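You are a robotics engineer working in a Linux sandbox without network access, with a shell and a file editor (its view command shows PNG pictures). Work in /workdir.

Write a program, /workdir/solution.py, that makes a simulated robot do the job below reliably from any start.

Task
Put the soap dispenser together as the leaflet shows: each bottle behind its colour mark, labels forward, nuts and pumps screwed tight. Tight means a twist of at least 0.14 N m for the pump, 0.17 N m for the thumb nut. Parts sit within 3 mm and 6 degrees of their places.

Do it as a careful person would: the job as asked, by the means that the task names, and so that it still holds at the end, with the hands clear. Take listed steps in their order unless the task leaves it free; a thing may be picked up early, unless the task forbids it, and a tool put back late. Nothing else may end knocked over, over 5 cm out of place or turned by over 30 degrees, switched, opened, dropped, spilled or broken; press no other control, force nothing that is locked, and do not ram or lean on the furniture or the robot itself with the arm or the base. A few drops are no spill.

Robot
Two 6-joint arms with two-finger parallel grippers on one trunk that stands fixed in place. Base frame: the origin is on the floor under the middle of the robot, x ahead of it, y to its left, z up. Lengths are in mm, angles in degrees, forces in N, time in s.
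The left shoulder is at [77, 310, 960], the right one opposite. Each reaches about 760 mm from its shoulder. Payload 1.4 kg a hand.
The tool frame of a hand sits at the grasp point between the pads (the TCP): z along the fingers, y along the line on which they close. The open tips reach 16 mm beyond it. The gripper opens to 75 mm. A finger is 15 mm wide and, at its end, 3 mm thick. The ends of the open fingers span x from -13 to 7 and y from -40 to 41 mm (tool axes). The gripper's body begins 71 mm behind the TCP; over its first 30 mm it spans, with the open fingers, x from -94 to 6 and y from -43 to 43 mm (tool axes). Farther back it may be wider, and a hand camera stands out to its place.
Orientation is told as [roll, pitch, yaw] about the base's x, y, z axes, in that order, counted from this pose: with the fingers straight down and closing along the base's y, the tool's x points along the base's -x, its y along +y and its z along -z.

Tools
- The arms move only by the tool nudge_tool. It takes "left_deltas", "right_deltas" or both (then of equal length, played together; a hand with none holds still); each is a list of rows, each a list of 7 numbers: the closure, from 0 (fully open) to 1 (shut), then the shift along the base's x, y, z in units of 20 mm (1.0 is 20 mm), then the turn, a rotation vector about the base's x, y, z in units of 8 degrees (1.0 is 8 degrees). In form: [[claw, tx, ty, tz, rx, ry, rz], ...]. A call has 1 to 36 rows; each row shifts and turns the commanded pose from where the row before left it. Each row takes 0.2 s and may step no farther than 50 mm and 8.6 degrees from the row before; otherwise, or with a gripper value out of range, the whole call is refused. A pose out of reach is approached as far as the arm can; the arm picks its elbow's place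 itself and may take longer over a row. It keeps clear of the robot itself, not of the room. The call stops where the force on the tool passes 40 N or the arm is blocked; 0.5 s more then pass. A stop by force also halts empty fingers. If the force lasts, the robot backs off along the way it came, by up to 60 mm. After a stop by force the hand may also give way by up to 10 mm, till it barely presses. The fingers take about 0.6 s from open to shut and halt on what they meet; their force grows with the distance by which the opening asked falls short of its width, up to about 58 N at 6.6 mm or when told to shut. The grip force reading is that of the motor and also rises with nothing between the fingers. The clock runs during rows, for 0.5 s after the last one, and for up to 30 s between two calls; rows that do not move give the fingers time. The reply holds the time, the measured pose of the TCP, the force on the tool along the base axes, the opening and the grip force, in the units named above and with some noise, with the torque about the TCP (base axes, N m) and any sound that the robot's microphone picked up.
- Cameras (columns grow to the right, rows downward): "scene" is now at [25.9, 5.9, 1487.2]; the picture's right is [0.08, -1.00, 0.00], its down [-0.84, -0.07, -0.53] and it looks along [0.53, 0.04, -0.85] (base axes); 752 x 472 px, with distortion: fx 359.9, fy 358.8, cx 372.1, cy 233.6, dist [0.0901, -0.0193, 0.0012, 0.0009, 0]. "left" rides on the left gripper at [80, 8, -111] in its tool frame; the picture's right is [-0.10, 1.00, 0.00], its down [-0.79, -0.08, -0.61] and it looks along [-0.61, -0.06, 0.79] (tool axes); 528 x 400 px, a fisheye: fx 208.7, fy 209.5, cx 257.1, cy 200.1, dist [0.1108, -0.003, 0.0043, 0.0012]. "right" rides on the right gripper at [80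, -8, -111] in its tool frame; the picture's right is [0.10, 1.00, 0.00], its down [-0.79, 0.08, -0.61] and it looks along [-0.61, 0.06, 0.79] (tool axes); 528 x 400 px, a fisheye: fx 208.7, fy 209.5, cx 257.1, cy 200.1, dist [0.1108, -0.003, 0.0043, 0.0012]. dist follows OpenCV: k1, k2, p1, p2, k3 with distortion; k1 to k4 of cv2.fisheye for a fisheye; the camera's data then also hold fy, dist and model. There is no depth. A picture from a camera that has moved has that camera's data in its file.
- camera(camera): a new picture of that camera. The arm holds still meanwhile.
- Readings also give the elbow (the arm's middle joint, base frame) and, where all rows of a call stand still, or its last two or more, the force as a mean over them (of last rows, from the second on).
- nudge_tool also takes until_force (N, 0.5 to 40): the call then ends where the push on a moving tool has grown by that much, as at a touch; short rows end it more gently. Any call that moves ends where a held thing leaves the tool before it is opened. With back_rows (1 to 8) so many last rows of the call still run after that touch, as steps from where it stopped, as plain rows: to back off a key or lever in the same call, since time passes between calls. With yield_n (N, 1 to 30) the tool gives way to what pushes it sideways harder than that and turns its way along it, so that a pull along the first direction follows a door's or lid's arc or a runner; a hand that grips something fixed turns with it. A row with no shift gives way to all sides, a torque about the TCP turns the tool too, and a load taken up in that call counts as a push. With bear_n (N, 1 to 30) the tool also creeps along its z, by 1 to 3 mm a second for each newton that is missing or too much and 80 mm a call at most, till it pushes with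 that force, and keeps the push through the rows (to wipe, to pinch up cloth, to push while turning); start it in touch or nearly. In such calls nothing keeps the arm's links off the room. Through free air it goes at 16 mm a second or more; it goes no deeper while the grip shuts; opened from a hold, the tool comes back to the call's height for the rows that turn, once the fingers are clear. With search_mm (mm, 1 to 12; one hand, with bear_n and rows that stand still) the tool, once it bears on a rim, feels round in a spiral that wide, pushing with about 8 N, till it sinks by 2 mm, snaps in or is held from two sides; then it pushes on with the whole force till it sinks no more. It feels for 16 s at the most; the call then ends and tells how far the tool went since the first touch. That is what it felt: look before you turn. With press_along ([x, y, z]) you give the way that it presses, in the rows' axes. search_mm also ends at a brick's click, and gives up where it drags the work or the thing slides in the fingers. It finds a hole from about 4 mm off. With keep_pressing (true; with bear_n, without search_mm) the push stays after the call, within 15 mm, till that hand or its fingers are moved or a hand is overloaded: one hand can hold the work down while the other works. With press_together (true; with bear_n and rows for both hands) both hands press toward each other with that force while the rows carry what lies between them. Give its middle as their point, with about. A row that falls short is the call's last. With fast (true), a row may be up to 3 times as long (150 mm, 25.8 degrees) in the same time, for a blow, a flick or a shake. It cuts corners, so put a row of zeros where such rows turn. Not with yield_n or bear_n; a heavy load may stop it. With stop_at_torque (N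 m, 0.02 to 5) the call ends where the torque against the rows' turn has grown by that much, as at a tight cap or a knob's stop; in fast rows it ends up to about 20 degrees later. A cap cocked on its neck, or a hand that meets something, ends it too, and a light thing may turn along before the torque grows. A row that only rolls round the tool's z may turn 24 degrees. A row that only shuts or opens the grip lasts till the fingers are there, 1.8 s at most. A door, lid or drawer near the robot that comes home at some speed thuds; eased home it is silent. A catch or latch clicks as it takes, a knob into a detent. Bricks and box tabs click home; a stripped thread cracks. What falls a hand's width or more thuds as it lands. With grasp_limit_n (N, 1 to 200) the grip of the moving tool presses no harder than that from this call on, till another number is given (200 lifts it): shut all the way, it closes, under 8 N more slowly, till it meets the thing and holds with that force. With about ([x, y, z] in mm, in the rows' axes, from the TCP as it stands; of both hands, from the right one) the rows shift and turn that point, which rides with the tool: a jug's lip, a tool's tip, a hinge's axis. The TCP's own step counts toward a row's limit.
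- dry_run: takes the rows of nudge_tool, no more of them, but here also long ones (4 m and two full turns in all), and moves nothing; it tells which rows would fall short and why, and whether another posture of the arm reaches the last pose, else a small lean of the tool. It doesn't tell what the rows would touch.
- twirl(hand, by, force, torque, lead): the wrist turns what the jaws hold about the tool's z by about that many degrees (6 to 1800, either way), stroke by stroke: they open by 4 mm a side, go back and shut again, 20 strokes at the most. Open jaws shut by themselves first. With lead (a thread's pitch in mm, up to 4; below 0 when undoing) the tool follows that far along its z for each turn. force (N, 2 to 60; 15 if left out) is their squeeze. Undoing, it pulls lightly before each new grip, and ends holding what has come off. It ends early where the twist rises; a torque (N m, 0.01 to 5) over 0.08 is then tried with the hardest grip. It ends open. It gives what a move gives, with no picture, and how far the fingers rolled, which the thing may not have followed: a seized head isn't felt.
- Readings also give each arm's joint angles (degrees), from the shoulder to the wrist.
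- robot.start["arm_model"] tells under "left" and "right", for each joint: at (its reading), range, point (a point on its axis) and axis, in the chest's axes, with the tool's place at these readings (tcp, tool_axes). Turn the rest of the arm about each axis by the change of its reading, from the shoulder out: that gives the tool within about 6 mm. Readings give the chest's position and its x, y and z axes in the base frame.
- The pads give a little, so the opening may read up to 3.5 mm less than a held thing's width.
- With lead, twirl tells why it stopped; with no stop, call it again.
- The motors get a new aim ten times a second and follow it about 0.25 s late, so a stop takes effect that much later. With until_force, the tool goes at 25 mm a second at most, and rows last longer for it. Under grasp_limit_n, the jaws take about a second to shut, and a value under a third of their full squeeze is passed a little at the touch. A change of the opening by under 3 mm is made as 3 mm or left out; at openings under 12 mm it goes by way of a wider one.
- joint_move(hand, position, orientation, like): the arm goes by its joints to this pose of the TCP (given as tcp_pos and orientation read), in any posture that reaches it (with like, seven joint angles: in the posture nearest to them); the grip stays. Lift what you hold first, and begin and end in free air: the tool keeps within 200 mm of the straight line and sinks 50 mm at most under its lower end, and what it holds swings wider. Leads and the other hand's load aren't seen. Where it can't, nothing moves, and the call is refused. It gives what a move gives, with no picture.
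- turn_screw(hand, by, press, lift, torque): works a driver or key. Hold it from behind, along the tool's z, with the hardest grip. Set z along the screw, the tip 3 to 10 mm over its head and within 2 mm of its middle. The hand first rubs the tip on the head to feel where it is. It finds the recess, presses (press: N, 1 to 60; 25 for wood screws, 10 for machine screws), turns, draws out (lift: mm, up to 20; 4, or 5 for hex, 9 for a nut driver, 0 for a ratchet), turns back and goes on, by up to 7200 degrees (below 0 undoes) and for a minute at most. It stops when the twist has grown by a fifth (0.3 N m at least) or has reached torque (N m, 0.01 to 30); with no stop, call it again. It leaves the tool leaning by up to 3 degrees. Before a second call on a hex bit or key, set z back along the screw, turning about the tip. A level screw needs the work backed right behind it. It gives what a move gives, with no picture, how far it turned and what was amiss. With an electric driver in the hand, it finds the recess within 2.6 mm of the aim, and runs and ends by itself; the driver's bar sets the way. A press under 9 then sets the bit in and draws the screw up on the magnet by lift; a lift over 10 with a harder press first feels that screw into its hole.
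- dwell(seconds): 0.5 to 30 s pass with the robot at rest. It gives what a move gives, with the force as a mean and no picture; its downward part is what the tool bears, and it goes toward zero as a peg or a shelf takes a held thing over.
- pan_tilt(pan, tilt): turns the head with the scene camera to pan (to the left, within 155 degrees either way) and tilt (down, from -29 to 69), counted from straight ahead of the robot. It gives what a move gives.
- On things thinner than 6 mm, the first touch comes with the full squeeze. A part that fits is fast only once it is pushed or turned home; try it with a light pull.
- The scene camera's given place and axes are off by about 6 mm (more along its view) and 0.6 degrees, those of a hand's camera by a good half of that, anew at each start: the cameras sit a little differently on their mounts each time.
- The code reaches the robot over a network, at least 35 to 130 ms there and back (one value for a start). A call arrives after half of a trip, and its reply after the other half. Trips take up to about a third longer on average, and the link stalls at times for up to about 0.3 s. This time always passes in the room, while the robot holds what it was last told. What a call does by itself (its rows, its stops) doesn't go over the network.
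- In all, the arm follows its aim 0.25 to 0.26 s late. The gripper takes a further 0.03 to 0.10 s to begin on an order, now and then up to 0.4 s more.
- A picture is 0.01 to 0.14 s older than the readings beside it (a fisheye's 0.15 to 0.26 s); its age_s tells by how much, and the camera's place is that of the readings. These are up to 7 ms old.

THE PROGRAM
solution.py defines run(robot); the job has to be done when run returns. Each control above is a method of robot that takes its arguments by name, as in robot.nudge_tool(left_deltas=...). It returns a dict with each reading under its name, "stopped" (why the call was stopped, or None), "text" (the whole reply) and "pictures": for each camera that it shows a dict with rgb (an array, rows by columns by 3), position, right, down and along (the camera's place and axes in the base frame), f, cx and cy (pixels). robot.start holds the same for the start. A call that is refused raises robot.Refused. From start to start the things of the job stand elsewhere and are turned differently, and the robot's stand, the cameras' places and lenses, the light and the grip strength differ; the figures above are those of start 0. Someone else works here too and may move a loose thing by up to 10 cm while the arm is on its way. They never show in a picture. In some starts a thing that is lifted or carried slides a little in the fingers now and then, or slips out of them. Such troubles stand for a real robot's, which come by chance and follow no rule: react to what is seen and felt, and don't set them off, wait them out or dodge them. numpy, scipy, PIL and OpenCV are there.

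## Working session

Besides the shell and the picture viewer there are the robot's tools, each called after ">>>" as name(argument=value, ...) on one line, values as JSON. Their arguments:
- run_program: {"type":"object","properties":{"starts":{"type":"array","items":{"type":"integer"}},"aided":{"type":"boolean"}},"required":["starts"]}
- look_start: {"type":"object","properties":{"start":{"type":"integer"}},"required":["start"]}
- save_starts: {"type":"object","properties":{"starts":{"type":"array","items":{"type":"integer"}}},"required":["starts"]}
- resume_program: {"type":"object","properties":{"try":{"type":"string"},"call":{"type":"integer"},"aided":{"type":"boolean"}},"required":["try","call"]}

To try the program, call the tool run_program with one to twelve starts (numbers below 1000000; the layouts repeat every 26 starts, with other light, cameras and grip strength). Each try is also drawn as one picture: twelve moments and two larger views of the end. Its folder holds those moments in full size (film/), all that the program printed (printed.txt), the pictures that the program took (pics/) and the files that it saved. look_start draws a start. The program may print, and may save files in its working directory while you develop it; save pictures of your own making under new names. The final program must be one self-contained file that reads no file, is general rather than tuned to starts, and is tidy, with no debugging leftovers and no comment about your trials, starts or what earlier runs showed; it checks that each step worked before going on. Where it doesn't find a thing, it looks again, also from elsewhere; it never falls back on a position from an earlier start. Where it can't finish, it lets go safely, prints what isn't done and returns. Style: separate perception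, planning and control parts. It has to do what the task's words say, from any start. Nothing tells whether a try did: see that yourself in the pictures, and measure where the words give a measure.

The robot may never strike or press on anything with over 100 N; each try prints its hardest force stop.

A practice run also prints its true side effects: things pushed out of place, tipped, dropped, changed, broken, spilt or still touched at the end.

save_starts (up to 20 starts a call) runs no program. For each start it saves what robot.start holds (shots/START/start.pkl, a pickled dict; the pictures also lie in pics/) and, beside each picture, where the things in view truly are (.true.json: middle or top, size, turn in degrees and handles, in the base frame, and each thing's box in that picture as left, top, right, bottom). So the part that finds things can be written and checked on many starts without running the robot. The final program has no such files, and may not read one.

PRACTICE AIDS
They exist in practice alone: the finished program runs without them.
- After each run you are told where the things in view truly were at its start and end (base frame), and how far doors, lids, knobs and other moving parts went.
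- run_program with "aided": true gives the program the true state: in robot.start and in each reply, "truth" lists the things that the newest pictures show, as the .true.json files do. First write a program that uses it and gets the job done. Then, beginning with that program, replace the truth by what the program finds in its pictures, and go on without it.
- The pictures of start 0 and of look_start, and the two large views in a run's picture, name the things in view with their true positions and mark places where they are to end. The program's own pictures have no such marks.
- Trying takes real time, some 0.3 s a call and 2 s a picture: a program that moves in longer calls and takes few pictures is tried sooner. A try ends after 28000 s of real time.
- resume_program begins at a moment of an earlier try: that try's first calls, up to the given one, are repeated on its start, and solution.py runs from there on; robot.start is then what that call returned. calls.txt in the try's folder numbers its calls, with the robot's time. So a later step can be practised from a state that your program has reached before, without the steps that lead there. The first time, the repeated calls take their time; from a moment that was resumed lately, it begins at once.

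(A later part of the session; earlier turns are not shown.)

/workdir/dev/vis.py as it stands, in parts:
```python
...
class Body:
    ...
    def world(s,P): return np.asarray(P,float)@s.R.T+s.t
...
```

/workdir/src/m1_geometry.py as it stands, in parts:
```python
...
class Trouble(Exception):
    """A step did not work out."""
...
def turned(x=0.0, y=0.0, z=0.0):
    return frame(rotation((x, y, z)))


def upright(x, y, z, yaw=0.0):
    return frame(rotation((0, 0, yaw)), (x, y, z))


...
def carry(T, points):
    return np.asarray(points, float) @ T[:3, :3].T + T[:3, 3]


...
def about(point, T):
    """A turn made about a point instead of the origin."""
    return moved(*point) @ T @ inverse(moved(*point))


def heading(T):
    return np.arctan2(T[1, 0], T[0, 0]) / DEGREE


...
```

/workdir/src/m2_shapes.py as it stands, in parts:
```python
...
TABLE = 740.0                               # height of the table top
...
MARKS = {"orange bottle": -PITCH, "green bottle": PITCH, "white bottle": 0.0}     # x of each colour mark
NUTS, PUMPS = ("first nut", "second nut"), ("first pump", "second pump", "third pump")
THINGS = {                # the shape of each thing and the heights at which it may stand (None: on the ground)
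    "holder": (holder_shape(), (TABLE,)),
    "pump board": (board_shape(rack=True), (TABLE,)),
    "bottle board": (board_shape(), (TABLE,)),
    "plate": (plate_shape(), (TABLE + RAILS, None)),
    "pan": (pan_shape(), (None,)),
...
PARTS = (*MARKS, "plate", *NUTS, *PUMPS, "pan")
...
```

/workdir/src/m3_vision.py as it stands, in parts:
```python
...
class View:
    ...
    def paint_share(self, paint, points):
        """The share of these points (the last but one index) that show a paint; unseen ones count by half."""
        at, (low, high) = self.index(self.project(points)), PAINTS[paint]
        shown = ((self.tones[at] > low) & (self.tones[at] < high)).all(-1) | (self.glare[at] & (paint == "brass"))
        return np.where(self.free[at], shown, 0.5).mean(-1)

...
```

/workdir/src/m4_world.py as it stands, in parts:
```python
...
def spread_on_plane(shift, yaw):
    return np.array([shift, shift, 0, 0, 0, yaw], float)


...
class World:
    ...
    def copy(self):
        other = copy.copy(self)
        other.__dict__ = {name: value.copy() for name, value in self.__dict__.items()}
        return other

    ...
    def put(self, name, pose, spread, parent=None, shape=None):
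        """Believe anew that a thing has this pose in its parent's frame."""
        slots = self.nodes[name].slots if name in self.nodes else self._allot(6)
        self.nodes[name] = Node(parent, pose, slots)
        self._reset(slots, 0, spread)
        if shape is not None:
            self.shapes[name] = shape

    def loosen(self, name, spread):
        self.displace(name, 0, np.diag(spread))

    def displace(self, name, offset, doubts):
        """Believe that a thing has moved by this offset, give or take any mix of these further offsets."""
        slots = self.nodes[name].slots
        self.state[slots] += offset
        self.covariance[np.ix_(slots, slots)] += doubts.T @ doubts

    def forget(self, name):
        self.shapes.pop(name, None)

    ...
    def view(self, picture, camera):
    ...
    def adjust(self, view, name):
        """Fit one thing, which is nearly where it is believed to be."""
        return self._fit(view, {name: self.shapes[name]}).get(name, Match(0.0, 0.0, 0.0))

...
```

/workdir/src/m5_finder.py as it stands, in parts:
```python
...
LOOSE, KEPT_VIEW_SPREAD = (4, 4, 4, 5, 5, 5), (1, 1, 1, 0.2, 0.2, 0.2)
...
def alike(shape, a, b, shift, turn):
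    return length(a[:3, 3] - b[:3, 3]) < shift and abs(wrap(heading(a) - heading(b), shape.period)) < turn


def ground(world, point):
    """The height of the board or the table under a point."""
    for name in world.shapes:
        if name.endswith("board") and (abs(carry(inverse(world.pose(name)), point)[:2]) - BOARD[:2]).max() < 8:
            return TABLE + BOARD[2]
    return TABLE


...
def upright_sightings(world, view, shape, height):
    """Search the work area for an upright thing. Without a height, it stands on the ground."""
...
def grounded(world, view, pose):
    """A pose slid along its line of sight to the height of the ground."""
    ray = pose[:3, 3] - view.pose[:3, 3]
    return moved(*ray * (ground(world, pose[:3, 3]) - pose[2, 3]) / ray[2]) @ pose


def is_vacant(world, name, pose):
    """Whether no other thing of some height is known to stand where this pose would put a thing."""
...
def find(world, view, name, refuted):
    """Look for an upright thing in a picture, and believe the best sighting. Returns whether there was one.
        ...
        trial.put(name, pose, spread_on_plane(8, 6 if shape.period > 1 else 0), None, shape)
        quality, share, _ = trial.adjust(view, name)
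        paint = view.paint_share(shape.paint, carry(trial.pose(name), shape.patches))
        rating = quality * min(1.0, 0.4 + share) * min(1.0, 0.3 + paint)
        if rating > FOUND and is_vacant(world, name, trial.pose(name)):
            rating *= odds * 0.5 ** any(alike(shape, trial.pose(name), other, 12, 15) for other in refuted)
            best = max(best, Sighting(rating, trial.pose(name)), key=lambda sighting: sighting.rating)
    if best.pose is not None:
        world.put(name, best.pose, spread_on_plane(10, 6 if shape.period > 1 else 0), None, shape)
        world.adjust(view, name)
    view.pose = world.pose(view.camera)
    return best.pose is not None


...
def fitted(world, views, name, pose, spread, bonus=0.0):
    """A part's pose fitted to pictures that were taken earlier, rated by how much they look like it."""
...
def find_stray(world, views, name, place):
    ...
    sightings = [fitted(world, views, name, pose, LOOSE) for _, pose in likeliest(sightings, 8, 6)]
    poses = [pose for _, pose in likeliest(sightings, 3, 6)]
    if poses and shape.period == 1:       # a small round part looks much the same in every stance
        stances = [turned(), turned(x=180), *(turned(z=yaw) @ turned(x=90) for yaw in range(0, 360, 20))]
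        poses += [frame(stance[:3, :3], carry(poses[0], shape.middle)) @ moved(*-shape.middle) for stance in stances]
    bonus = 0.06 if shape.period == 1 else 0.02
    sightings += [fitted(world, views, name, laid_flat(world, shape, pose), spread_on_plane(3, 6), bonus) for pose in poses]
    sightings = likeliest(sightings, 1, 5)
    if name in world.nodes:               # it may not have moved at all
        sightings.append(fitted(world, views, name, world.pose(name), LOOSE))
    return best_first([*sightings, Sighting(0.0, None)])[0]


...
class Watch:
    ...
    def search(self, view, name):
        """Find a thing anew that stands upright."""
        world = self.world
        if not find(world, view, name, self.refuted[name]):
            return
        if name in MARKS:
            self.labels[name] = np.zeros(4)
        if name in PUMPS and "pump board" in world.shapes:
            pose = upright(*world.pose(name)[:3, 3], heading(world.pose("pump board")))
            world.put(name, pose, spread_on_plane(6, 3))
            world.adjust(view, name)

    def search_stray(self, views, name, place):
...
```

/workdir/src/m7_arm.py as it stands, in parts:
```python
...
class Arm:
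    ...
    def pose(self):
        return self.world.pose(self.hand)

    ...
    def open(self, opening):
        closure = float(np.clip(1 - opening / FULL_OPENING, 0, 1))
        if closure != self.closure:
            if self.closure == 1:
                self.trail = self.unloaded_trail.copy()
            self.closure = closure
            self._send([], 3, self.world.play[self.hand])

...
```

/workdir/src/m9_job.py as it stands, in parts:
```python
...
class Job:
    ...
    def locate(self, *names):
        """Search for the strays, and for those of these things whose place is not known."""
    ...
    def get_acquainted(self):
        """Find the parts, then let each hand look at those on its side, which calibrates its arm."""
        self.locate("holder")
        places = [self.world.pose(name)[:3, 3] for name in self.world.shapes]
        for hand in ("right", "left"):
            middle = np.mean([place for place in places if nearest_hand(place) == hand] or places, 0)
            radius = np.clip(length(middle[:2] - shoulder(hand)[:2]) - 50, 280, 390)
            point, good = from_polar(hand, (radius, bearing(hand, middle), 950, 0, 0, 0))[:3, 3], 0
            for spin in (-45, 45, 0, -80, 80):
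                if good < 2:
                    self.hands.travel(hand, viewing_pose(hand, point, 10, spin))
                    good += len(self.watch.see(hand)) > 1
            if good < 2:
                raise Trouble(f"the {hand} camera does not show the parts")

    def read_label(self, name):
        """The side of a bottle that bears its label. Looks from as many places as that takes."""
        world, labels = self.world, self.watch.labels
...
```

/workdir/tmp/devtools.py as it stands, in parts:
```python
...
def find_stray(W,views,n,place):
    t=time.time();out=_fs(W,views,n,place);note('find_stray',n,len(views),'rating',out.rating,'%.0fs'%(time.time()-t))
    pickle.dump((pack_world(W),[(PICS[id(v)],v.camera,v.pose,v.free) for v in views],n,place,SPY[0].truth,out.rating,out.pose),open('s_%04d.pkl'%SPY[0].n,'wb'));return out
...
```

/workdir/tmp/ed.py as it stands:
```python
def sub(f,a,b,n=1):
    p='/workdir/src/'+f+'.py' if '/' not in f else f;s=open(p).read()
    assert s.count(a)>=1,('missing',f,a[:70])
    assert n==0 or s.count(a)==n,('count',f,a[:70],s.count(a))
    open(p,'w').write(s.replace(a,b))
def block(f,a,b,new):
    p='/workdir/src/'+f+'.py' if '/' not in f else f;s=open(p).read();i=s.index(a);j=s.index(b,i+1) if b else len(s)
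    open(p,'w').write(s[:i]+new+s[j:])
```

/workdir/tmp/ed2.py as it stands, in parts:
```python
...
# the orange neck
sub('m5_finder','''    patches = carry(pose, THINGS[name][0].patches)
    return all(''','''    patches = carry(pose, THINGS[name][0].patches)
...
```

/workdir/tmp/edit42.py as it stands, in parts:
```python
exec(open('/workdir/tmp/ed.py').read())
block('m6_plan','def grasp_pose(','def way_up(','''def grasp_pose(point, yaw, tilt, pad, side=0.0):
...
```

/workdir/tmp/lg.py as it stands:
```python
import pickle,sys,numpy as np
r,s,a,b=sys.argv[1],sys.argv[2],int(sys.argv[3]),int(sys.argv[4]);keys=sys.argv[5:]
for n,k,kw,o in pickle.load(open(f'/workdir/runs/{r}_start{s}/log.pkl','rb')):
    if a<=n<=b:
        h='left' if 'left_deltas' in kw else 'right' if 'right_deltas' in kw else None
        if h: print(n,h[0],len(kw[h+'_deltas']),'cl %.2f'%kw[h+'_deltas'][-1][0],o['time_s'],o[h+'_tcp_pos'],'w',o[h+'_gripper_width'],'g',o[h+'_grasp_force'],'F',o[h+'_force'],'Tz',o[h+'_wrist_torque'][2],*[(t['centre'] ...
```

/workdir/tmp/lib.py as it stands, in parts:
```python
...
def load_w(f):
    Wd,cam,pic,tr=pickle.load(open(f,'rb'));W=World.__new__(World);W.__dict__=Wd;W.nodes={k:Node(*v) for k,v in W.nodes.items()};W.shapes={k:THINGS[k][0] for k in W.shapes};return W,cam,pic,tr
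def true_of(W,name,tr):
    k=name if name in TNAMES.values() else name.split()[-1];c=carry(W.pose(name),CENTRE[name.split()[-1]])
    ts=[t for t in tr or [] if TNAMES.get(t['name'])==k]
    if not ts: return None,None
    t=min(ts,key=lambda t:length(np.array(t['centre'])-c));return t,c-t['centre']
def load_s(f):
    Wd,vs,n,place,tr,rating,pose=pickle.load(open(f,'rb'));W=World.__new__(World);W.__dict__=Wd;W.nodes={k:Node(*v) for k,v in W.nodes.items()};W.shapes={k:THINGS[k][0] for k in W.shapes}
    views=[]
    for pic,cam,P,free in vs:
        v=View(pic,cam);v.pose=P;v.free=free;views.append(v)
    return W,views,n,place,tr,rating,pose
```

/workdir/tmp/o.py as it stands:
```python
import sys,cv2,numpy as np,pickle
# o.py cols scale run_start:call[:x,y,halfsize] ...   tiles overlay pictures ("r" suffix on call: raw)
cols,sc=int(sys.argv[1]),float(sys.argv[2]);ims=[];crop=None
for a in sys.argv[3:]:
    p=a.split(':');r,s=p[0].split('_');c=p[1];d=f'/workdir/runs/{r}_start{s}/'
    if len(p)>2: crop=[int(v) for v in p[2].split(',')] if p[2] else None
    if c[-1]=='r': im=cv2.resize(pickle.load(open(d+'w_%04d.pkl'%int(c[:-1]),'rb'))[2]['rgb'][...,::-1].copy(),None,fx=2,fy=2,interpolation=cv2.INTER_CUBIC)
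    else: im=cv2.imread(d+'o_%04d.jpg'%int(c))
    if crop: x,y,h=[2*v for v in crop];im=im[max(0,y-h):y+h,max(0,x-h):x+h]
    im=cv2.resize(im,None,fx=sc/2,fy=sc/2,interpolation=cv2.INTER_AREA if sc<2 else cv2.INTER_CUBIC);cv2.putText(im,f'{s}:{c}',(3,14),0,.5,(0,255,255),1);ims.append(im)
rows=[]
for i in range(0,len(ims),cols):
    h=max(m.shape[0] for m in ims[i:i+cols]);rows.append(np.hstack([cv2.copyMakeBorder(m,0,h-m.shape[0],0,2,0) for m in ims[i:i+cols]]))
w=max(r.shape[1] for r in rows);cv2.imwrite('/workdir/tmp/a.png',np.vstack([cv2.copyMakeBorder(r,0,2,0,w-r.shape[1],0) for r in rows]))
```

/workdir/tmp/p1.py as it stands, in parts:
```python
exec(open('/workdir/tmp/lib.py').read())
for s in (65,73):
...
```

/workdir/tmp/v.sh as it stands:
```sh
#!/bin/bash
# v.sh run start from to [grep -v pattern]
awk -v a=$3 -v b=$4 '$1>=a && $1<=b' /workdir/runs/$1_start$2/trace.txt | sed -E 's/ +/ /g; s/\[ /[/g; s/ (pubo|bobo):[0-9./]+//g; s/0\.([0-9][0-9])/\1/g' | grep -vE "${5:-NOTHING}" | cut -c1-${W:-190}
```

```bash
cd /workdir && awk '/== screw the first pump/{p=1} /== screw the second pump/{p=0} p' runs/040_start75/trace.txt | grep -E "==|stroke|point|tighten|TROUBLE|first pump on holder" | cut -c1-190; grep "END.*pump" runs/040_start75/trace.txt | cut -c1-120;  awk '/== screw the first pump/{p=1} /== screw the second pump/{p=0} p' runs/040_start64/trace.txt | grep -E "==|stroke|point|tighten|TROUBLE|first pump on holder" | cut -c1-190
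```

```text
 444  1074 == screw the first pump on
 495  1183       first pump on holder T(-57.2 27.0 108 y-170 t0) err(-0.3 0.9 0.8 y1 l0)  
 495  1183 point first pump left 10
 500  1203       first pump on holder T(-57.2 27.0 108 y-170 t0) err(-0.2 0.3 0.3 y0 l0)  
 502  1206       first pump on holder T(-57.2 27.0 108 y-170 t0) err(-0.1 0.4 0.4 y-0 l0)  
 509  1224       first pump on holder T(-55.3 15.1 108 y1 t0) err(-0.0 0.8 0.5 y-1 l0)  
 512  1233       first pump on holder T(-55.3 15.1 108 y1 t0) err(-0.2 0.6 0.3 y-2 l0)  
 519  1246       first pump on holder T(-54.3 15.3 108 y4 t0) err(-0.5 0.4 0.5 y2 l0)  
 523  1258       first pump on holder T(-54.3 15.3 108 y4 t0) err(-0.5 0.5 0.4 y2 l0)  
 530  1270       first pump on holder T(-57.7 16.5 118 y-1 t11) err(2.6 -0.7 -9.6 y4 l0)  
 530  1270 tighten first pump left 10
 534  1278       first pump on holder T(-57.7 16.5 118 y-1 t11) err(2.6 -0.7 -9.6 y4 l0)  
 539  1293   stroke left to 0.0 of 230.0 twists [-0.04, -0.01, -0.02] free 0.04 h 4.32
 542  1296       first pump on holder T(-50.2 23.6 108 y119 t0) err(-0.6 0.7 -0.1 y2 l0)  
 546  1308       first pump on holder T(-50.2 23.6 108 y119 t0) err(-0.7 0.7 0.1 y2 l0)  
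 550  1320   stroke left to 0.0 of 230.0 twists [0.03, 0.06] free 0.06 h 4.43
 553  1322       first pump on holder T(-60.4 19.0 107 y-58 t0) err(-0.3 -0.1 -0.1 y1 l0)  
 558  1335       first pump on holder T(-60.4 19.0 107 y-58 t0) err(-0.1 0.2 -0.4 y1 l0)  
 562  1347   stroke left to 0.0 of 230.0 twists [0.02, -0.03] free 0.06 h 2.99
 565  1350       first pump on holder T(-51.4 24.3 106 y123 t0) err(-0.0 0.8 -0.8 y2 l0)  
 569  1362       first pump on holder T(-51.4 24.3 106 y123 t0) err(0.0 1.0 -0.9 y3 l0)  
 579  1380   stroke left to 0.0 of 230.0 twists [-0.01, 0.01, 0.03, 0.01, 0.02, 0.0, 0.04, 0.04] free 0.05 h 1.4
 582  1383       first pump on holder T(-60.4 19.0 104 y-57 t0) err(-0.1 -0.0 -0.4 y2 l0)  
 587  1397       first pump on holder T(-60.4 19.0 104 y-57 t0) err(-0.2 -0.0 -0.3 y2 l0)  
 603  1422   stroke left to 0.0 of 230.0 twists [0.01, 0.0, 0.03, 0.05, 0.0, 0.02, 0.0, 0.03, 0.05, 0.03, 0.01, 0.02, 0.14, 0.22] free 0.05 h 0.06
 606  1424       first pump on holder T(-51.4 24.3 103 y124 t0) err(-0.2 0.8 -0.6 y1 l0)  
 609  1434       first pump on holder T(-51.4 24.3 103 y124 t0) err(-0.1 0.8 -0.7 y0 l0)  
 613  1441   stroke left to 160.85 of 230.0 twists [0.86, 0.73] free 0.05 h 0.3
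 616  1444       first pump on holder T(-50.4 24.5 102 y117 t0) err(-0.8 0.4 0.5 y4 l0)  
 617  1447 == done screw the first pump on T(-50.4 24.5 102 y117 t0) err(-0.8 0.4 0.5 y4 l0) | holder T(373.0 129.0 798 y166 t0) err(-7.6 4.2 0.0 y1 l0)
 866  1971 END pump board 
 866  1971 END first pump T(-51.4 24.3 103 y120 t0) err(0.1 0.3 -0.6 y-1 l0)
 866  1971 END second pump T(0.0 16.5 102 y0 t0) err(0.0 -0.2 0.4 y-1 l0)
 866  1971 END third pump T(56.8 16.2 102 y4 t0) err(1.5 0.4 0.6 y22 l0)
 427  1062 == screw the first pump on
 461  1136       first pump on holder T(-53.8 26.7 108 y155 t0) err(-0.4 0.1 0.4 y3 l1)  
 461  1136 point first pump left 10
 466  1156       first pump on holder T(-53.8 26.7 108 y155 t0) err(-0.4 0.2 0.5 y4 l0)  
 468  1159       first pump on holder T(-53.8 26.7 108 y155 t0) err(-0.4 0.3 0.5 y4 l0)  
 475  1176       first pump on holder T(-55.3 15.9 107 y0 t0) err(-0.2 0.1 0.8 y3 l0)  
 475  1176 tighten first pump left 10
 478  1180       first pump on holder T(-55.3 15.9 107 y0 t0) err(-0.2 0.1 0.8 y2 l0)  
 481  1188   stroke left to 0.0 of 230.0 twists [0.01] free 0.08 h 5.09
 484  1191       first pump on holder T(-60.7 20.7 107 y-81 t0) err(-0.9 -0.0 -0.4 y2 l0)  
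 488  1203       first pump on holder T(-60.7 20.7 107 y-81 t0) err(-0.5 0.2 -0.9 y2 l0)  
 492  1215   stroke left to 0.0 of 230.0 twists [-0.04, 0.02] free 0.08 h 2.49
 495  1218       first pump on holder T(-50.4 22.2 105 y100 t0) err(-0.5 0.7 -0.1 y2 l0)  
 499  1229       first pump on holder T(-50.4 22.2 105 y100 t0) err(-0.2 0.7 -0.5 y2 l0)  
 512  1251   stroke left to 0.0 of 230.0 twists [-0.06, 0.01, -0.01, 0.0, 0.02, -0.01, -0.06, -0.02, -0.03, -0.02, 0.01] free 0.08 h 0.87
 515  1253       first pump on holder T(-60.7 20.7 104 y-80 t0) err(-0.9 -0.0 -0.6 y2 l0)  
 519  1265       first pump on holder T(-60.7 20.7 104 y-80 t0) err(-0.6 0.0 -0.9 y1 l0)  
 535  1289   stroke left to 13.78 of 230.0 twists [-0.01, 0.04, -0.02, 0.0, 0.0, 0.01, -0.02, 0.02, 0.13, 0.21, 0.34, 0.19, 0.17, 0.41] free 0.08 h -0.23
 538  1292       first pump on holder T(-52.8 26.6 102 y154 t0) err(-0.5 0.1 0.2 y-4 l0)  
 539  1295 == done screw the first pump on T(-52.8 26.6 102 y154 t0) err(-0.5 0.1 0.2 y-4 l0) | holder T(358.0 111.0 798 y-172 t0) err(-7.8 2.0 0.0 y0 l0)
```

```bash
cd /workdir && cat > tmp/noz.py <<'EOF'
import sys,glob,re
for f in sorted(g for r in sys.argv[1:] for g in glob.glob(f'/workdir/runs/{r}_start*/trace.txt')):
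    cur=None
    for l in open(f):
        m=re.search(r'== screw the (\w+ pump) on',l)
        if m: cur=m.group(1);seq=[];ph='';st=[]
        if not cur: continue
        m=re.search(cur+r' on holder T\((\S+) (\S+) (\d+) y(\S+) t(\S+)\) err\(\S+ \S+ (\S+) y(\S+)',l)
        if m and ph!='s':
            x='%s@%s%s'%(m.group(4),m.group(3)[1:],'t'+m.group(5) if m.group(5)!='0' else '')
            if not seq or seq[-1]!=x: seq.append(x)
        if m and ph=='s' and len(st)<2:
            x='%s@%s'%(m.group(4),m.group(3)[1:])
            if not st or st[-1]!=x: st.append(x)
        m=re.search(r' (point|tighten) \w+ pump (\w+) (\d+)',l)
        if m: hand=m.group(2)[0]+m.group(3)
        if ' stroke ' in l: ph='s';tw=re.search(r'twists \[(.*)\]',l).group(1).split(', ')[-2:]
        m=re.search(r'== done screw the \w+ pump on T\((\S+) \S+ \d+ y(\S+)',l)
        if m: print(f.split('start')[1][:3].strip('/'),cur[:2],'x%4.0f'%float(m.group(1)),hand,'END %4s'%m.group(2),'|',' '.join(seq),'|',' '.join(st),'|',*tw);cur=None
EOF
python3 tmp/noz.py 040; head -20 runs/040_start73/trace.txt | cut -c1-150
```

```text
64 fi x -53 l10 END  154 | 155@08 0@07 | -81@07 100@05 | 0.17 0.41
64 se x   0 l10 END   -4 | 148@08 -2@08 | -86@08 104@06 | 0.44 0.46
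64 th x  57 l10 END    2 | -179@08 88@08 4@08 | -92@08 88@06 | 0.34 0.39
65 fi x  56 l10 END    1 | -8@08 1@08 5@09 | 136@07 -49@05 | 0.18 0.36
65 se x   1 l10 END    2 | -9@08 -1@08 4@08 | 134@07 -51@05 | 0.31 0.28
65 th x -56 l10 END    2 | -21@08 8@08 4@08 | 134@07 -51@05 | 0.32 0.36
66 fi x  56 l10 END    3 | -100@08 0@08 4@08 | -161@07 20@06 | 0.32 0.35
66 se x   0 l10 END    3 | -82@08 1@08 5@09 | -169@07 12@06 | 0.19 0.32
66 th x -56 l10 END    4 | -71@08 5@08 | -175@07 2@05 | 0.38 0.28
67 fi x -55 l10 END    0 | -180@08 2@08 | 132@07 -57@05 | 0.34 0.3
67 se x   0 l10 END    4 | -173@08 6@08 | 136@07 -65@05 | 0.24 0.37
67 th x  56 l10 END   -3 | 167@08 -1@08 5@08 -1@08 | 124@07 -68@05 | 0.2 0.36
68 fi x  56 l10 END   -2 | -22@08 0@08 | 131@07 -65@05 | 0.36 0.26
68 se x  -1 l10 END  -13 | -13@08 0@08 3@08 | 134@07 -79@05 | 0.4 0.26
68 th x -55 l10 END    1 | -29@08 7@08 3@08 | -84@08 96@06 | 0.38 0.4
69 fi x -56 l10 END    2 | 49@08 3@08 | -170@07 6@06 | 0.4 0.36
69 se x   1 l10 END    1 | 70@08 3@08 | -179@07 6@06 | 0.59 0.47
69 th x  56 l10 END    2 | -10@08 4@08 | 177@07 -3@05 | 0.29 0.36
70 fi x -58 l10 END  -14 | -10@08 3@08 | -177@07 12@06 | 0.34 0.4
70 se x   0 l10 END    5 | -9@08 3@08 -1@08 6@08 | 178@07 -2@05 | 0.53 0.38
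70 th x  56 l10 END    0 | -9@08 2@08 | 177@07 -2@05 | 0.5 0.45
71 fi x  56 l10 END    1 | -10@09 6@09 3@09 | 133@07 -57@05 | 0.6 0.39
71 se x  -1 l10 END  -13 | -11@08 0@08 4@08 | 133@07 -60@05 | 0.5 0.35
71 th x -54 l10 END   28 | -10@08 2@17t10 41@17t11 | 155@07 -36@05 | 0.5 0.5
72 fi x  57 l10 END    3 | -81@08 5@08 | -160@07 7@06 | 0.25 0.26
72 se x  -1 l10 END  -13 | -91@08 0@08 3@08 | -167@07 2@06 | 0.15 0.34
72 th x -58 l10 END  -17 | -69@08 3@08 | -172@07 5@06 | 0.2 0.32
73 fi x  56 l10 END   -1 | -10@08 1@08 | 132@07 -50@05 | 0.36 0.26
73 se x   0 l10 END    4 | -9@08 6@08 | 136@07 -52@05 | 0.28 0.35
73 th x -56 l10 END    1 | -23@08 0@08 3@08 | 133@07 -54@05 | 0.34 0.32
74 fi x  53 l10 END  -22 | -21@08 -16@09 | 114@07 -74@05 | 0.38 0.26
74 se x   0 l10 END    3 | -29@08 1@08 5@08 | 135@07 -65@05 | 0.31 0.39
74 th x -57 l10 END  -10 | -8@08 | 122@07 -80@05 | 0.2 0.4
75 fi x -50 l10 END  117 | -170@08 1@08 4@08 -1@18t11 | 119@08 -58@07 | 0.86 0.73
75 se x   0 l10 END    0 | -9@08 1@08 | 147@07 -45@05 | 0.37 0.3
75 th x  57 l10 END    4 | -170@09 6@08 | 136@07 -61@05 | 0.55 0.38
   0     0 == find the parts
   4    13   see s 
   4    13 search holder T(351.0 127.0 798 y-22 t0) err(4.5 -3.0 0.0 y-0 l0)
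   4    13 search pump board 
   4    13 search bottle board no
   4    13 search plate T(61.9 -230.6 23 y19 t0) err(0.9 0.8 0.0 y-0 l0)
   4    13 search pan T(-200.1 252.4 17 y61 t0) err(1.5 6.1 -8.5 y1 l0)
   4    13 search first pump T(221.3 -246.0 73 y-71 t0) err(-0.4 1.3 0.3 y0 l0)
   4    13 search second pump T(242.9 -312.8 73 y-71 t0) err(0.4 1.6 0.3 y2 l0)
   4    13 search third pump T(198.8 -179.6 73 y-71 t0) err(-0.0 1.0 0.3 y0 l0)
   4    13 search orange bottle T(8.6 203.0 66 y-66 t0) err(3.3 5.8 -9.0 y-2 l0)
   4    13 search green bottle T(-86.3 160.3 66 y-66 t0) err(2.4 4.3 -9.0 y2 l0)
   4    13 search white bottle T(-77.3 284.8 66 y-66 t0) err(2.4 6.2 -9.0 y-1 l0)
   4    13 search first nut T(157.9 -332.0 16 y-84 t0) err(-0.3 2.2 0.5 y0 l0)
   4    13 search second nut T(36.7 -355.1 16 y-71 t0) err(0.7 1.2 0.5 y0 l0)
   4    13   see s holder:0.74/1.00/0.72 pubo:0.81/0.76/0.77 plate:0.87/0.93/0.87 pan:0.85/0.83/0.84 fipu:0.71/0.96/0.64 sepu:0.71/0.96/0.64 thpu:0.70
   4    13       holder on None T(351.0 127.0 798 y-22 t0) err(4.7 -2.7 0.0 y-0 l0)  
   4    13 travel right
   6    50   see r holder:0.65/0.54/0.63 pubo:0.75/0.71/0.64 plate:0.85/0.80/0.85 fipu:0.68/0.97/0.64 sepu:0.69/0.96/0.63 thpu:0.67/0.96/0.61 finu:0.8
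   6    50       holder on None T(351.0 127.0 798 y-22 t0) err(4.7 -3.1 0.0 y-0 l0)  
```

```bash
cd /workdir && ls runs/040_start73/o_* | head -3; python3 tmp/o.py 1 0.8 040_73:4 2>&1 | tail -1; cat src/m3_vision.py | sed -n 1,182p | grep -n -E "def |\"\"\"" | cut -c1-160
```

```text
runs/040_start73/o_0004.jpg
runs/040_start73/o_0006.jpg
runs/040_start73/o_0008.jpg
14:def picture_pose(picture):
19:def colour_cast(tones):
20:    """The tint of light and camera, taken from the least warm surfaces in a picture."""
27:    """One picture with its lens, its edges and the pose that its camera is believed to have."""
29:    def __init__(self, picture, camera):
52:    def cover(self, fingers):
53:        """Blind the view where the gripper is; the fingers' corners are given in the base frame."""
63:    def through_lens(self, points):
64:        """Pixels of points in the camera's own frame."""
81:    def project(self, points):
84:    def pixel_size(self, point):
87:    def index(self, pixels):
93:    def sample(image, pixels, order=cv2.INTER_LINEAR):
96:    def paint_share(self, paint, points):
97:        """The share of these points (the last but one index) that show a paint; unseen ones count by half."""
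102:    def unhidden(self, points, others):
109:    def outline(self, shape, pose, others=(), region=None):
110:        """A part's visible edge samples (points in its own frame), with the share of it in sight."""
125:    def edges_near(self, outline, reach, region):
126:        """For each sample, the offsets and strengths of the four best edges across it."""
143:    def edge_maps(self, spread):
144:        """For twelve directions, how much an edge within so many pixels stands out from the clutter."""
157:    def edge_score(self, pixels, normals, weights, spread):
158:        """How well each of many placings (the first index of pixels) of an outline meets edges."""
162:    def pixel_slopes(self, points, normals):
163:        """Pixels moved along each normal for a millimetre along each base axis."""
167:    def aimed(self, points, normals, weights, span):
168:        """The camera pose, within so many degrees of the believed one, that best puts points on edges."""
```

```bash
cd /workdir && cat > tmp/noz2.py <<'EOF'
import sys,glob,re
for f in sorted(g for r in sys.argv[1:] for g in glob.glob(f'/workdir/runs/{r}_start*/trace.txt')):
    cur=None
    for l in open(f):
        m=re.search(r'== screw the (\w+ pump) on',l)
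        if m: cur=m.group(1);S=[]
        if not cur: continue
        m=re.search(cur+r' on holder T\((\S+) (\S+) (\d+) y(\S+) t(\S+)\) err\(\S+ \S+ (\S+) y(\S+)',l)
        if m: y=float(m.group(4))
        if ' stroke ' in l: S.append((y,[float(x) for x in re.search(r'twists \[(.*)\]',l).group(1).split(', ')]))
        m=re.search(r'== done screw the \w+ pump on T\((\S+) \S+ \d+ y(\S+)',l)
        if m:
            out=[]
            for y0,tw in S[-2:]:
                a=y0;hit=0;seq=[]
                for t in tw:
                    a-=13/(1+.7*hit);hit=hit or t>.25
                    if t>.07: seq.append('%d:%.2f'%((a+180)%360-180,t))
                if seq: out.append('from %d '%y0+' '.join(seq))
            print(f.split('start')[1][:3].strip('/'),cur[:2],'END %4s'%m.group(2),' || '.join(out)[:150]);cur=None
EOF
python3 tmp/noz2.py 040 | sort -k4 -n | awk 'NR<=9 || NR%3==0'
```

```text
74 fi END  -22 from 119 -11:0.20 -24:0.24 -37:0.38 -44:0.26
72 th END  -17 from -175 3:0.08 || from 5 -8:0.22 -21:0.20 -34:0.32 -41:0.16 -49:0.20 -56:0.32
70 fi END  -14 from -176 2:0.12 || from 3 -10:0.18 -23:0.34 -30:0.40
68 se END  -13 from 101 -3:0.18 -16:0.24 -29:0.40 -36:0.26
71 se END  -13 from 126 9:0.10 -4:0.14 -17:0.50 -24:0.35
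72 se END  -13 from -169 -4:0.12 || from 1 -12:0.22 -25:0.32 -32:0.25 -40:0.15 -47:0.34
74 th END  -10 from 107 3:0.15 -10:0.20 -23:0.36 -30:0.25 -38:0.20 -45:0.40
64 se END   -4 from 96 5:0.16 -8:0.24 -21:0.44 -28:0.46
67 th END   -3 from 113 9:0.17 -4:0.23 -17:0.33 -24:0.23 -32:0.20 -39:0.36
67 fi END    0 from 117 13:0.12 0:0.22 -13:0.34 -20:0.30
65 fi END    1 from 129 12:0.16 -1:0.22 -14:0.36 -21:0.24 -29:0.18 -36:0.36
71 fi END    1 from 125 21:0.10 8:0.17 -5:0.60 -12:0.39
65 se END    2 from 133 16:0.09 3:0.17 -10:0.31 -17:0.28
69 th END    2 from 177 21:0.09 8:0.23 || from 9 -4:0.29 -11:0.36
72 fi END    3 from -160 18:0.11 5:0.15 || from 15 2:0.23 -11:0.28 -18:0.13 -26:0.25 -33:0.26
67 se END    4 from 119 15:0.11 2:0.20 -11:0.33 -18:0.21 -26:0.24 -33:0.37
70 se END    5 from 177 21:0.15 8:0.23 -5:0.39 || from 5 -8:0.53 -15:0.38
64 fi END  154 from -80 163:0.13 150:0.21 137:0.34 129:0.19 121:0.17 114:0.41
```

View /workdir/tmp/a.png

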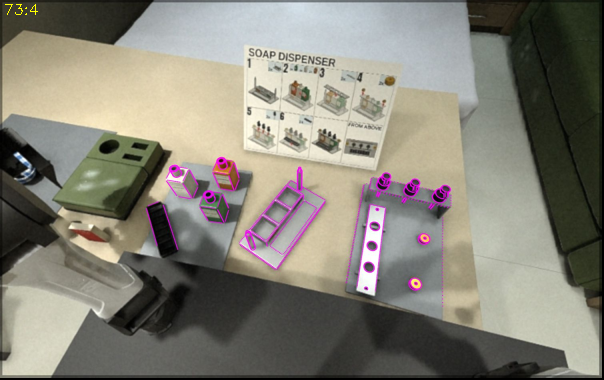

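```bash
cd /workdir && cat > tmp/noz3.py <<'EOF'
import sys,glob,re
for f in sorted(g for r in sys.argv[1:] for g in glob.glob(f'/workdir/runs/{r}_start*/trace.txt')):
    cur=None
    for l in open(f):
        m=re.search(r'== screw the (\w+ pump) on',l)
        if m: cur=m.group(1);S=[];on=0
        if not cur: continue
        if ' point ' in l: on=1;S.append('P')
        if ' tighten ' in l: S.append('T');on=2
        m=re.search(r'(slide|settle) miss \[\s*(\S+)\s+(\S+)\s+([-\d.]+)',l)
        if m: z=m.group(4)
        if 'shut_on' in l and on: S.append(z);on=on*(on==1)
        m=re.search(r'== done screw the \w+ pump on T\((\S+) \S+ \d+ y(\S+)',l)
        if m: print(f.split('start')[1][:3].strip('/'),cur[:2],'END %4s'%m.group(2),*S);cur=None
EOF
python3 tmp/noz3.py 040 | sort -k4 -n | paste - - | column -t -s $'\t'; W=150 tmp/v.sh 040 71 636 700 'see|travel' 2>/dev/null | awk '/point/{p=1} p' | head -24
```

```text
 669 1562 point third pump left 10
 674 1584 third pump on holder T(-56.9 17.0 108 y-10 t0) err(0.2 0.2 0.2 y-0 l1) 
 674 1584 line_up left left 2.2
 675 1587 settle miss [1.3 -1.3 1.7] [0.1 -0.1 0.2]
 676 1587 third pump on holder T(-56.9 17.0 108 y-10 t0) err(0.2 0.3 0.2 y-1 l1) 
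 677 1590 slide miss [-0. -1.6 -0.7] [-0.1 -0. -0. ] F [0.7 -0.4 1.5]
 677 1590 shut_on left third pump 35
 678 1592 opening 28.8
 683 1600 third pump on holder T(-53.4 15.9 117 y2 t10) err(-1.9 1.3 -8.8 y1 l1) 
 683 1600 tighten third pump left 10
 684 1604 slide miss [-0.2 1. -0.2] [0.5 -0. -0.1] F [0.5 -0.4 -2.4]
 685 1610 line_up left left 2.2
 686 1613 settle miss [-0.5 -1.2 -2.8] [0.1 0.1 0.1]
 687 1613 third pump on holder T(-49.2 19.2 117 y41 t11) err(-6.2 -2.0 -8.8 y-38 l1) 
 688 1617 slide miss [-0.6 -1.7 1.8] [-0.1 0. 0.1] F [0.4 -1.1 1.3]
 688 1617 shut_on left third pump 32.0
 689 1619 opening 29.0
 692 1629 stroke left to 0.0 of 235.0 twists [0.0, 01, -01] free 08 h 4.13
 695 1632 third pump on holder T(-53.6 27.3 107 y155 t0) err(2.3 -1.0 -0.2 y-24 l1) 
 696 1635 slide miss [1.5 -1. -0.6] [-0.1 -0.3 0.1] F [-0.5 -0.3 -1.9]
 697 1642 line_up left left 2.2
 698 1644 settle miss [-0.4 0.3 -0.2] [0.1 0.1 -0. ]
 699 1644 third pump on holder T(-53.6 27.3 107 y155 t0) err(1.9 -1.3 -0.7 y-24 l0) 
 700 1648 slide miss [-0.5 -0.6 1.6] [-0.2 -0. 0.2] F [0.2 1.4 2.2]bash: column: command not found
```

```bash
cd /workdir && python3 tmp/noz3.py 040 | sort -k4 -n | paste - - - ; python3 tmp/lg.py 040 71 677 682 | cut -c1-220
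```

```text
74 fi END  -22 P 2.1 T 1.	72 th END  -17 P 0.9 T -0.	70 fi END  -14 P 1.4 T -0.5
68 se END  -13 P 0.4 1. T 0.3	71 se END  -13 P 1.8 1.6 T -0.5	72 se END  -13 P 1.4 0.9 T 1.
74 th END  -10 P T 0.5	64 se END   -4 P -0.6 T 1.1	67 th END   -3 P -0.4 0.7 1.2 T 1.
68 fi END   -2 P 0.1 T -0.1	73 fi END   -1 P 0.7 T 0.4	67 fi END    0 P 2.3 T 1.2
70 th END    0 P -0.6 T -0.3	75 se END    0 P 0.7 T 1.2	65 fi END    1 P 0.5 0.4 T 0.6
68 th END    1 P 0.1 -0.1 T -1.1	69 se END    1 P 0.4 T 1.5	71 fi END    1 P -0.2 0.1 T 0.1
73 th END    1 P 0. -0.8 T 1.1	64 th END    2 P 1.4 1. T 0.6	65 se END    2 P 0.6 0.2 T 0.2
65 th END    2 P 0.9 -0.6 T -0.3	69 fi END    2 P 0.6 T 0.5	69 th END    2 P 0.4 T 0.1
66 fi END    3 P 1.4 0.3 T 0.8	66 se END    3 P 0.5 0.8 T -1.	72 fi END    3 P 1.2 T 0.7
74 se END    3 P 1.7 1.2 T 0.5	66 th END    4 P 1. T 1.2	67 se END    4 P 1.4 T -0.6
73 se END    4 P 1.9 T 0.7	75 th END    4 P 1. T 1.2	70 se END    5 P 2. 2.5 -1.7 T 0.1
71 th END   28 P -0.7 T 1.8	75 fi END  117 P -0.1 0.8 0. T 1.4	64 fi END  154 P 0.4 T 2.
677 l 10 cl 0.39 1590.5 [301.7, 129.8, 883.2] w 45.6 g 0.1 F [0.7, -0.4, 1.5] Tz 0.03
678 l 3 cl 1.00 1592.3 [301.4, 130.3, 881.9] w 28.8 g 31.3 F [1.8, 0.2, 3.1] Tz 0.0
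679 l 4 cl 1.00 1593.8 [301.3, 130.5, 882.2] w 28.8 g 31.4 F [0.7, 1.1, 0.7] Tz 0.0
680 l 15 cl 1.00 1597.4 [303.8, 131.9, 891.5] w 28.8 g 31.3 F [1.2, -0.8, 11.4] Tz -0.02
681 l 4 cl 1.00 1598.9 [304.0, 131.5, 892.2] w 28.8 g 31.5 F [-0.7, -0.9, 1.3] Tz 0.05
682 l 3 cl 0.39 1600.3 [304.0, 131.5, 892.2] w 45.8 g 0.1 F [-0.6, -0.4, 0.0] Tz -0.02
```

```bash
cd /workdir && cat > tmp/p2.py <<'EOF'
exec(open('/workdir/tmp/lib.py').read())
W,cam,pic,tr=load_w('/workdir/runs/040_start73/w_0004.pkl');view=W.view(pic,cam)
for n in ('holder','pump board'): find(W,view,n,[])
t=[t for t in tr if t['name']=='bottle board'][0];T=upright(*t['centre'][:2],740,t['yaw']);sh=THINGS['bottle board'][0];print(t['centre'],t['yaw'])
S=upright_sightings(W,view,sh,740.);d=[]
for r,p in S:
    if not any(alike(sh,p,o,14,25) for o in d) and is_vacant(W,'bottle board',p):
        d.append(p)
        if len(d)<9: print('%.2f'%r,p[:2,3],'%.0f'%heading(p))
        if alike(sh,p,T,20,10): print('true rank',len(d),r);break
for p in d[:6]+[T]:
    trial=W.copy();trial.put('bottle board',p,spread_on_plane(8,6),None,sh);m=trial.adjust(view,'bottle board');print(np.array(m),view.paint_share('grey',carry(trial.pose('bottle board'),sh.patches)),trial.pose('bottle board')[:2,3])
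EOF
python3 tmp/p2.py; grep -l "search bottle board no" runs/*/trace.txt | wc -l; grep -l "search bottle board" runs/*/trace.txt | wc -l; grep -E "search [a-z ]+ no$" runs/0{34,36,37,38,39,40}*/trace.txt | awk '{print $1,$2,$5,$6}' | cut -c6-60 | head -20
```

```text
[328.0, 363.0, 744.0] -88.0
0.51 [352.31 360.55] 92
0.46 [660.    53.63] 0
0.46 [303.08 310.44] 0
0.44 [660.   222.75] 92
0.43 [604.62   3.52] 88
0.43 [604.62 222.75] 95
0.43 [278.46 360.55] 92
0.42 [303.08 216.48] 0
true rank 44 0.3463862418445922
[0.59 0.73 0.58] 0.5 [339.98 358.24]
[0.47 1.   0.39] 0.8333333333333334 [662.72  51.91]
[0.39 0.48 0.33] 0.5833333333333334 [299.48 310.49]
[0.44 0.99 0.38] 0.75 [656.68 221.23]
[0.52 0.73 0.47] 0.4166666666666667 [602.33   0.8 ]
[0.49 0.91 0.47] 0.4166666666666667 [603.22 220.48]
[0.59 0.7  0.57] 0.5 [330.06 359.18]
1
78
034_start53/trace.txt: 924 green bottle
034_start53/trace.txt: 926 green bottle
034_start53/trace.txt: 928 green bottle
034_start53/trace.txt: 973 green bottle
034_start53/trace.txt: 975 green bottle
034_start53/trace.txt: 977 green bottle
034_start53/trace.txt: 979 green bottle
034_start61/trace.txt: 4 second nut
034_start61/trace.txt: 29 second nut
034_start61/trace.txt: 271 second nut
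034_start61/trace.txt: 273 second nut
034_start61/trace.txt: 275 second nut
036_start27/trace.txt: 418 first pump
036_start27/trace.txt: 420 first pump
036_start27/trace.txt: 422 first pump
036_start27/trace.txt: 466 first pump
036_start27/trace.txt: 468 first pump
036_start27/trace.txt: 470 first pump
036_start27/trace.txt: 472 first pump
036_start27/trace.txt: 515 first pump
```

```bash
cd /workdir && cat > tmp/edit43.py <<'EOF'
exec(open('/workdir/tmp/ed.py').read())
sub('m5_finder','''        world.put(name, best.pose, spread_on_plane(10, 6 if shape.period > 1 else 0), None, shape)
        world.adjust(view, name)
''','''        world.put(name, best.pose, spread_on_plane(10, 6 if shape.period > 1 else 0), None, shape)
        world.adjust(view, name)
        if name in PARTS and best.pose[2, 3] < TABLE + 1:         # it may stand on a board that has been missed
            world.displace(name, 0, np.r_[grounded(view, world.pose(name), TABLE + 6)[:3, 3] - world.pose(name)[:3, 3], 0, 0, 0][None])
''')
sub('m5_finder','''        if name in PARTS and best.pose[2, 3] < TABLE + 1:         # it may stand on a board that has been missed
            world.displace(name, 0, np.r_[grounded(view, world.pose(name), TABLE + 6)[:3, 3] - world.pose(name)[:3, 3], 0, 0, 0][None])
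''','''        if name in PARTS and best.pose[2, 3] < TABLE + 1:         # it may stand on a board that has been missed
            world.loosen(name, (6, 6, 6, 0, 0, 0))
''')
sub('m5_finder','''        if name in MARKS:
            self.labels[name] = np.zeros(4)
        if name in PUMPS and''','''        if name in MARKS:
            self.labels[name] = np.zeros(4)
        if name.endswith("board"):
            for part in world.shapes.keys() & PARTS:
                if world.pose(part)[2, 3] < ground(world, world.pose(part)[:3, 3]) - 4:
                    world.forget(part)
        if name in PUMPS and''')
sub('m5_finder','''    if name in world.nodes:               # it may not have moved at all
''','''    if name == "pan" and sightings and sightings[0].pose[2, 2] < 0:       # only its ribs tell which side is up
        sightings.append(fitted(world, views, name, sightings[0].pose @ about((0, 0, 9.6), turned(x=180)), LOOSE, 0.2))
    if name in world.nodes:               # it may not have moved at all
''')
sub('m9_job','''                raise Trouble(f"the {hand} camera does not show the parts")
''','''                raise Trouble(f"the {hand} camera does not show the parts")
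        with contextlib.suppress(Trouble):
            self.locate("bottle board", "pump board")
''')
EOF
python3 tmp/edit43.py; cat > tmp/p3.py <<'EOF'
exec(open('/workdir/tmp/lib.py').read())
for f in sys.argv[1:]:
    W,views,n,place,tr,rating,pose=load_s(f)
    if n!='pan': continue
    r,p=find_stray(W,views,n,place);W.put(n,p,np.zeros(6),None,THINGS[n][0]);t,e=true_of(W,n,tr)
    print(f[5:],'old %.2f up %.2f new %.2f up %.2f'%(rating,pose[2,2] if pose is not None else 9,r,p[2,2]),t and t['tilt'],e,flush=True)
EOF
export OMP_NUM_THREADS=1; F=$(grep -H "find_stray pan" runs/0{36,37,38,39,40}*/trace.txt | sed 's/trace.txt: */ /' | awk '{printf "%ss_%04d.pkl\n",$1,$2}'); echo $F | wc -w; echo "$F" | xargs -P2 -n4 python3 tmp/p3.py
```

```text
8
036_start36/s_0812.pkl old 0.84 up 1.00 new 0.84 up 1.00 0 [-3.97 -7.09  0.5 ]
036_start26/s_0438.pkl old 0.79 up 1.00 new 0.79 up 1.00 0 [3.04 0.45 0.44]
036_start36/s_0847.pkl old 0.75 up 0.98 new 0.75 up 0.98 6 [-6.86 -6.22  0.83]
036_start27/s_0767.pkl old 0.86 up 1.00 new 0.86 up 1.00 0 [-2.66 -6.41  0.5 ]
040_start65/s_0769.pkl old 0.85 up -1.00 new 1.00 up 1.00 0 [-7.89  0.7   0.68]
036_start29/s_0503.pkl old 0.83 up 1.00 new 0.83 up 1.00 0 [-5.22 -3.72  0.5 ]
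040_start71/s_0759.pkl old 0.86 up 1.00 new 0.86 up 1.00 0 [-8.4  -4.34  0.5 ]
036_start34/s_0462.pkl old 0.83 up -1.00 new 0.94 up 1.00 0 [-12.41  -9.67   3.14]
```

```bash
cd /workdir && awk '/== put the lock plate/{p=1} /== screw the first nut/{p=0} p' runs/040_start70/trace.txt | grep -v -E "settle|  see " | cut -c1-175 | head -70
```

```text
 113   266 == put the lock plate on
 113   266 plan plate left w 42.0 tilt 20.0 at take 20.0 at place 20.0 rating -3.0 cost 0.0 0s
 113   266 take plate
 113   266 grip plate
 114   269 travel left
 116   274 JOINTMOVE
 117   274       plate on None T(187.3 -54.6 23 y73 t0) err(-0.6 -0.6 0.0 y-0 l0)  
 117   274 line_up left left 1.8 plate
 119   277       plate on None T(187.3 -54.6 23 y73 t0) err(-0.4 -0.5 0.0 y-0 l0)  
 121   280       plate on None T(187.3 -54.6 23 y73 t0) err(-0.4 -0.5 0.0 y-0 l0)  
 122   283   slide miss [ 0.6 -3.1  7.8] [-0.8 -0.6  0. ] F [-0.2 -0.5  1.5]
 122   283 TROUBLE in grip a finger met something on its way down to the plate
 122   283 clear
 124   286 JOINTMOVE
 127   297       plate on None T(187.3 -54.6 23 y73 t0) err(-0.4 -0.6 0.0 y-0 l0)  
 127   297 lose plate
 128   297 travel right
 131   308 travel right
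 133   312 travel right
 135   319 find_stray plate 4 rating 0.82 67s
 135   319 stray plate True None T(187.3 -54.6 23 y73 t0) err(-0.5 -0.5 -0.8 y-0 l1)
 135   319 plan plate left w 42.0 tilt 40.0 at take 39.78 at place 40.0 rating -11.29 cost 0.0 0s
 135   319 take plate
 135   319 grip plate
 135   319 travel left
 139   366       plate on None T(187.3 -54.6 23 y73 t0) err(-0.4 -0.5 0.0 y-0 l0)  
 139   366 line_up left left 1.8 plate
 141   370       plate on None T(187.3 -54.6 23 y73 t0) err(-0.3 -0.3 -0.1 y-0 l0)  
 142   372   slide miss [-0.3  0.4  1.3] [ 0.2  0.2 -0.2] F [ 0.7 -0.6  1.7]
 142   372 shut_on left plate 40
 143   374   opening 41.3
 143   374 lift left plate
 147   379       plate on left T(171.8 -56.9 50 y73 t5) err(-0.1 -0.1 0.2 y-0 l5) grip [   1.7    0.1   12.9 -169.1    0.3   61.6] 
 147   379 bring left plate
 147   379 travel left
 149   386       plate on left T(-6.8 18.0 139 y1 t2) err(0.6 0.5 0.3 y-0 l3) grip [   1.7    0.1   12.9 -169.1    0.3   61.5] 
 149   386 feed left plate
 149   386 line_up left plate 1.2 plate holder
 155   400       plate on left T(-1.7 20.5 133 y1 t0) err(0.9 1.1 0.2 y-1 l0) grip [   1.7    0.    13.  -169.1    0.3   61.4] 
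 156   404   slide miss [3.2 0.1 8.3] [ 0.1 -1.1  0.3] F [-1.   0.1  4.4]
 157   404       plate on left T(-0.2 25.3 128 y1 t1) err(1.2 -0.3 0.7 y-1 l1) grip [   1.7   -0.    12.9 -168.9    0.2   61.9] 
 159   410       plate on left T(8.7 26.6 128 y0 t1) err(-0.7 1.2 0.5 y-0 l1) grip [   1.6   -0.    12.8 -167.5    0.3   65.5] 
 161   415       plate on left T(13.7 29.2 128 y0 t1) err(0.3 0.4 0.9 y-1 l2) grip [   1.7    0.    12.4 -164.6    0.5   71.3] 
 163   421       plate on left T(18.7 31.8 129 y-1 t2) err(-0.6 0.6 -4.7 y0 l6) grip [   6.5    0.1   15.2 -155.9    1.    87.8] 
 164   425   slide miss [ 0.2  0.9 -5.1] [0.9 1.1 0.2] F [ 1.2 -0.9 -4. ]
 164   425 line_up left plate 1.2 plate holder
 166   428       plate on left T(-1.4 21.5 135 y0 t2) err(-0.1 0.7 -11.5 y0 l4) grip [  13.6    0.1   19.1 -153.4    1.1   92. ] 
 168   433       plate on left T(-0.2 22.1 144 y0 t6) err(-0.1 0.2 -12.4 y1 l0) grip [  13.3    0.1   19.  -153.5    1.2   91.7] 
 169   436   slide miss [-0.5  0.9 -0.8] [0.5 0.1 0.3] F [0.5 0.1 1.1]
 170   436       plate on left T(-1.4 21.5 131 y0 t5) err(1.0 1.0 -12.5 y0 l1) grip [  13.3    0.1   19.  -153.2    1.7   91.6] 
 171   439   slide miss [-0.1 -0.4  1.4] [0.4 0.1 0.2] F [ 0.5 -0.1  0.4]
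 172   439       plate on left T(-1.4 21.5 118 y0 t2) err(-0.3 1.0 -22.0 y0 l8) grip [  22.6    0.1   21.4 -146.2    1.8  101.9] 
 172   439 let_go left plate holder
 176   445       plate on holder T(-0.5 21.2 112 y0 t4) err(0.5 0.5 0.3 y-1 l4)  
 176   445 travel left
 179   454       plate on holder T(-0.5 21.2 112 y0 t4) err(-0.1 0.5 0.1 y-1 l4)  
 179   454 TROUBLE in fit_plate it does not lie on the posts
 179   454 clear
 182   465       plate on holder T(-0.5 21.2 112 y0 t4) err(-0.1 0.5 0.1 y-1 l4)  
 182   465       plate on holder T(-0.5 21.2 112 y0 t4) err(-0.1 0.5 0.1 y-1 l4)  
 182   465 plan plate left w 42.0 tilt 0.0 at take 3.97 at place 0.0 rating -2.4 cost 0.0 0s
 182   465 take plate
 182   465 grip plate
 183   468 travel left
 186   477       plate on holder T(-0.5 21.2 112 y0 t4) err(-0.3 0.4 0.0 y-1 l4)  
 186   477 line_up left left 1.8 plate
 188   480       plate on holder T(-0.5 21.2 112 y0 t4) err(-0.3 0.4 -0.0 y-1 l4)  
 189   482   slide miss [ 0.2 -0.8  2. ] [-0.  -0.  -0.3] F [0.8 0.4 2. ]
 189   482 shut_on left plate 40
 190   484   opening 41.6
```

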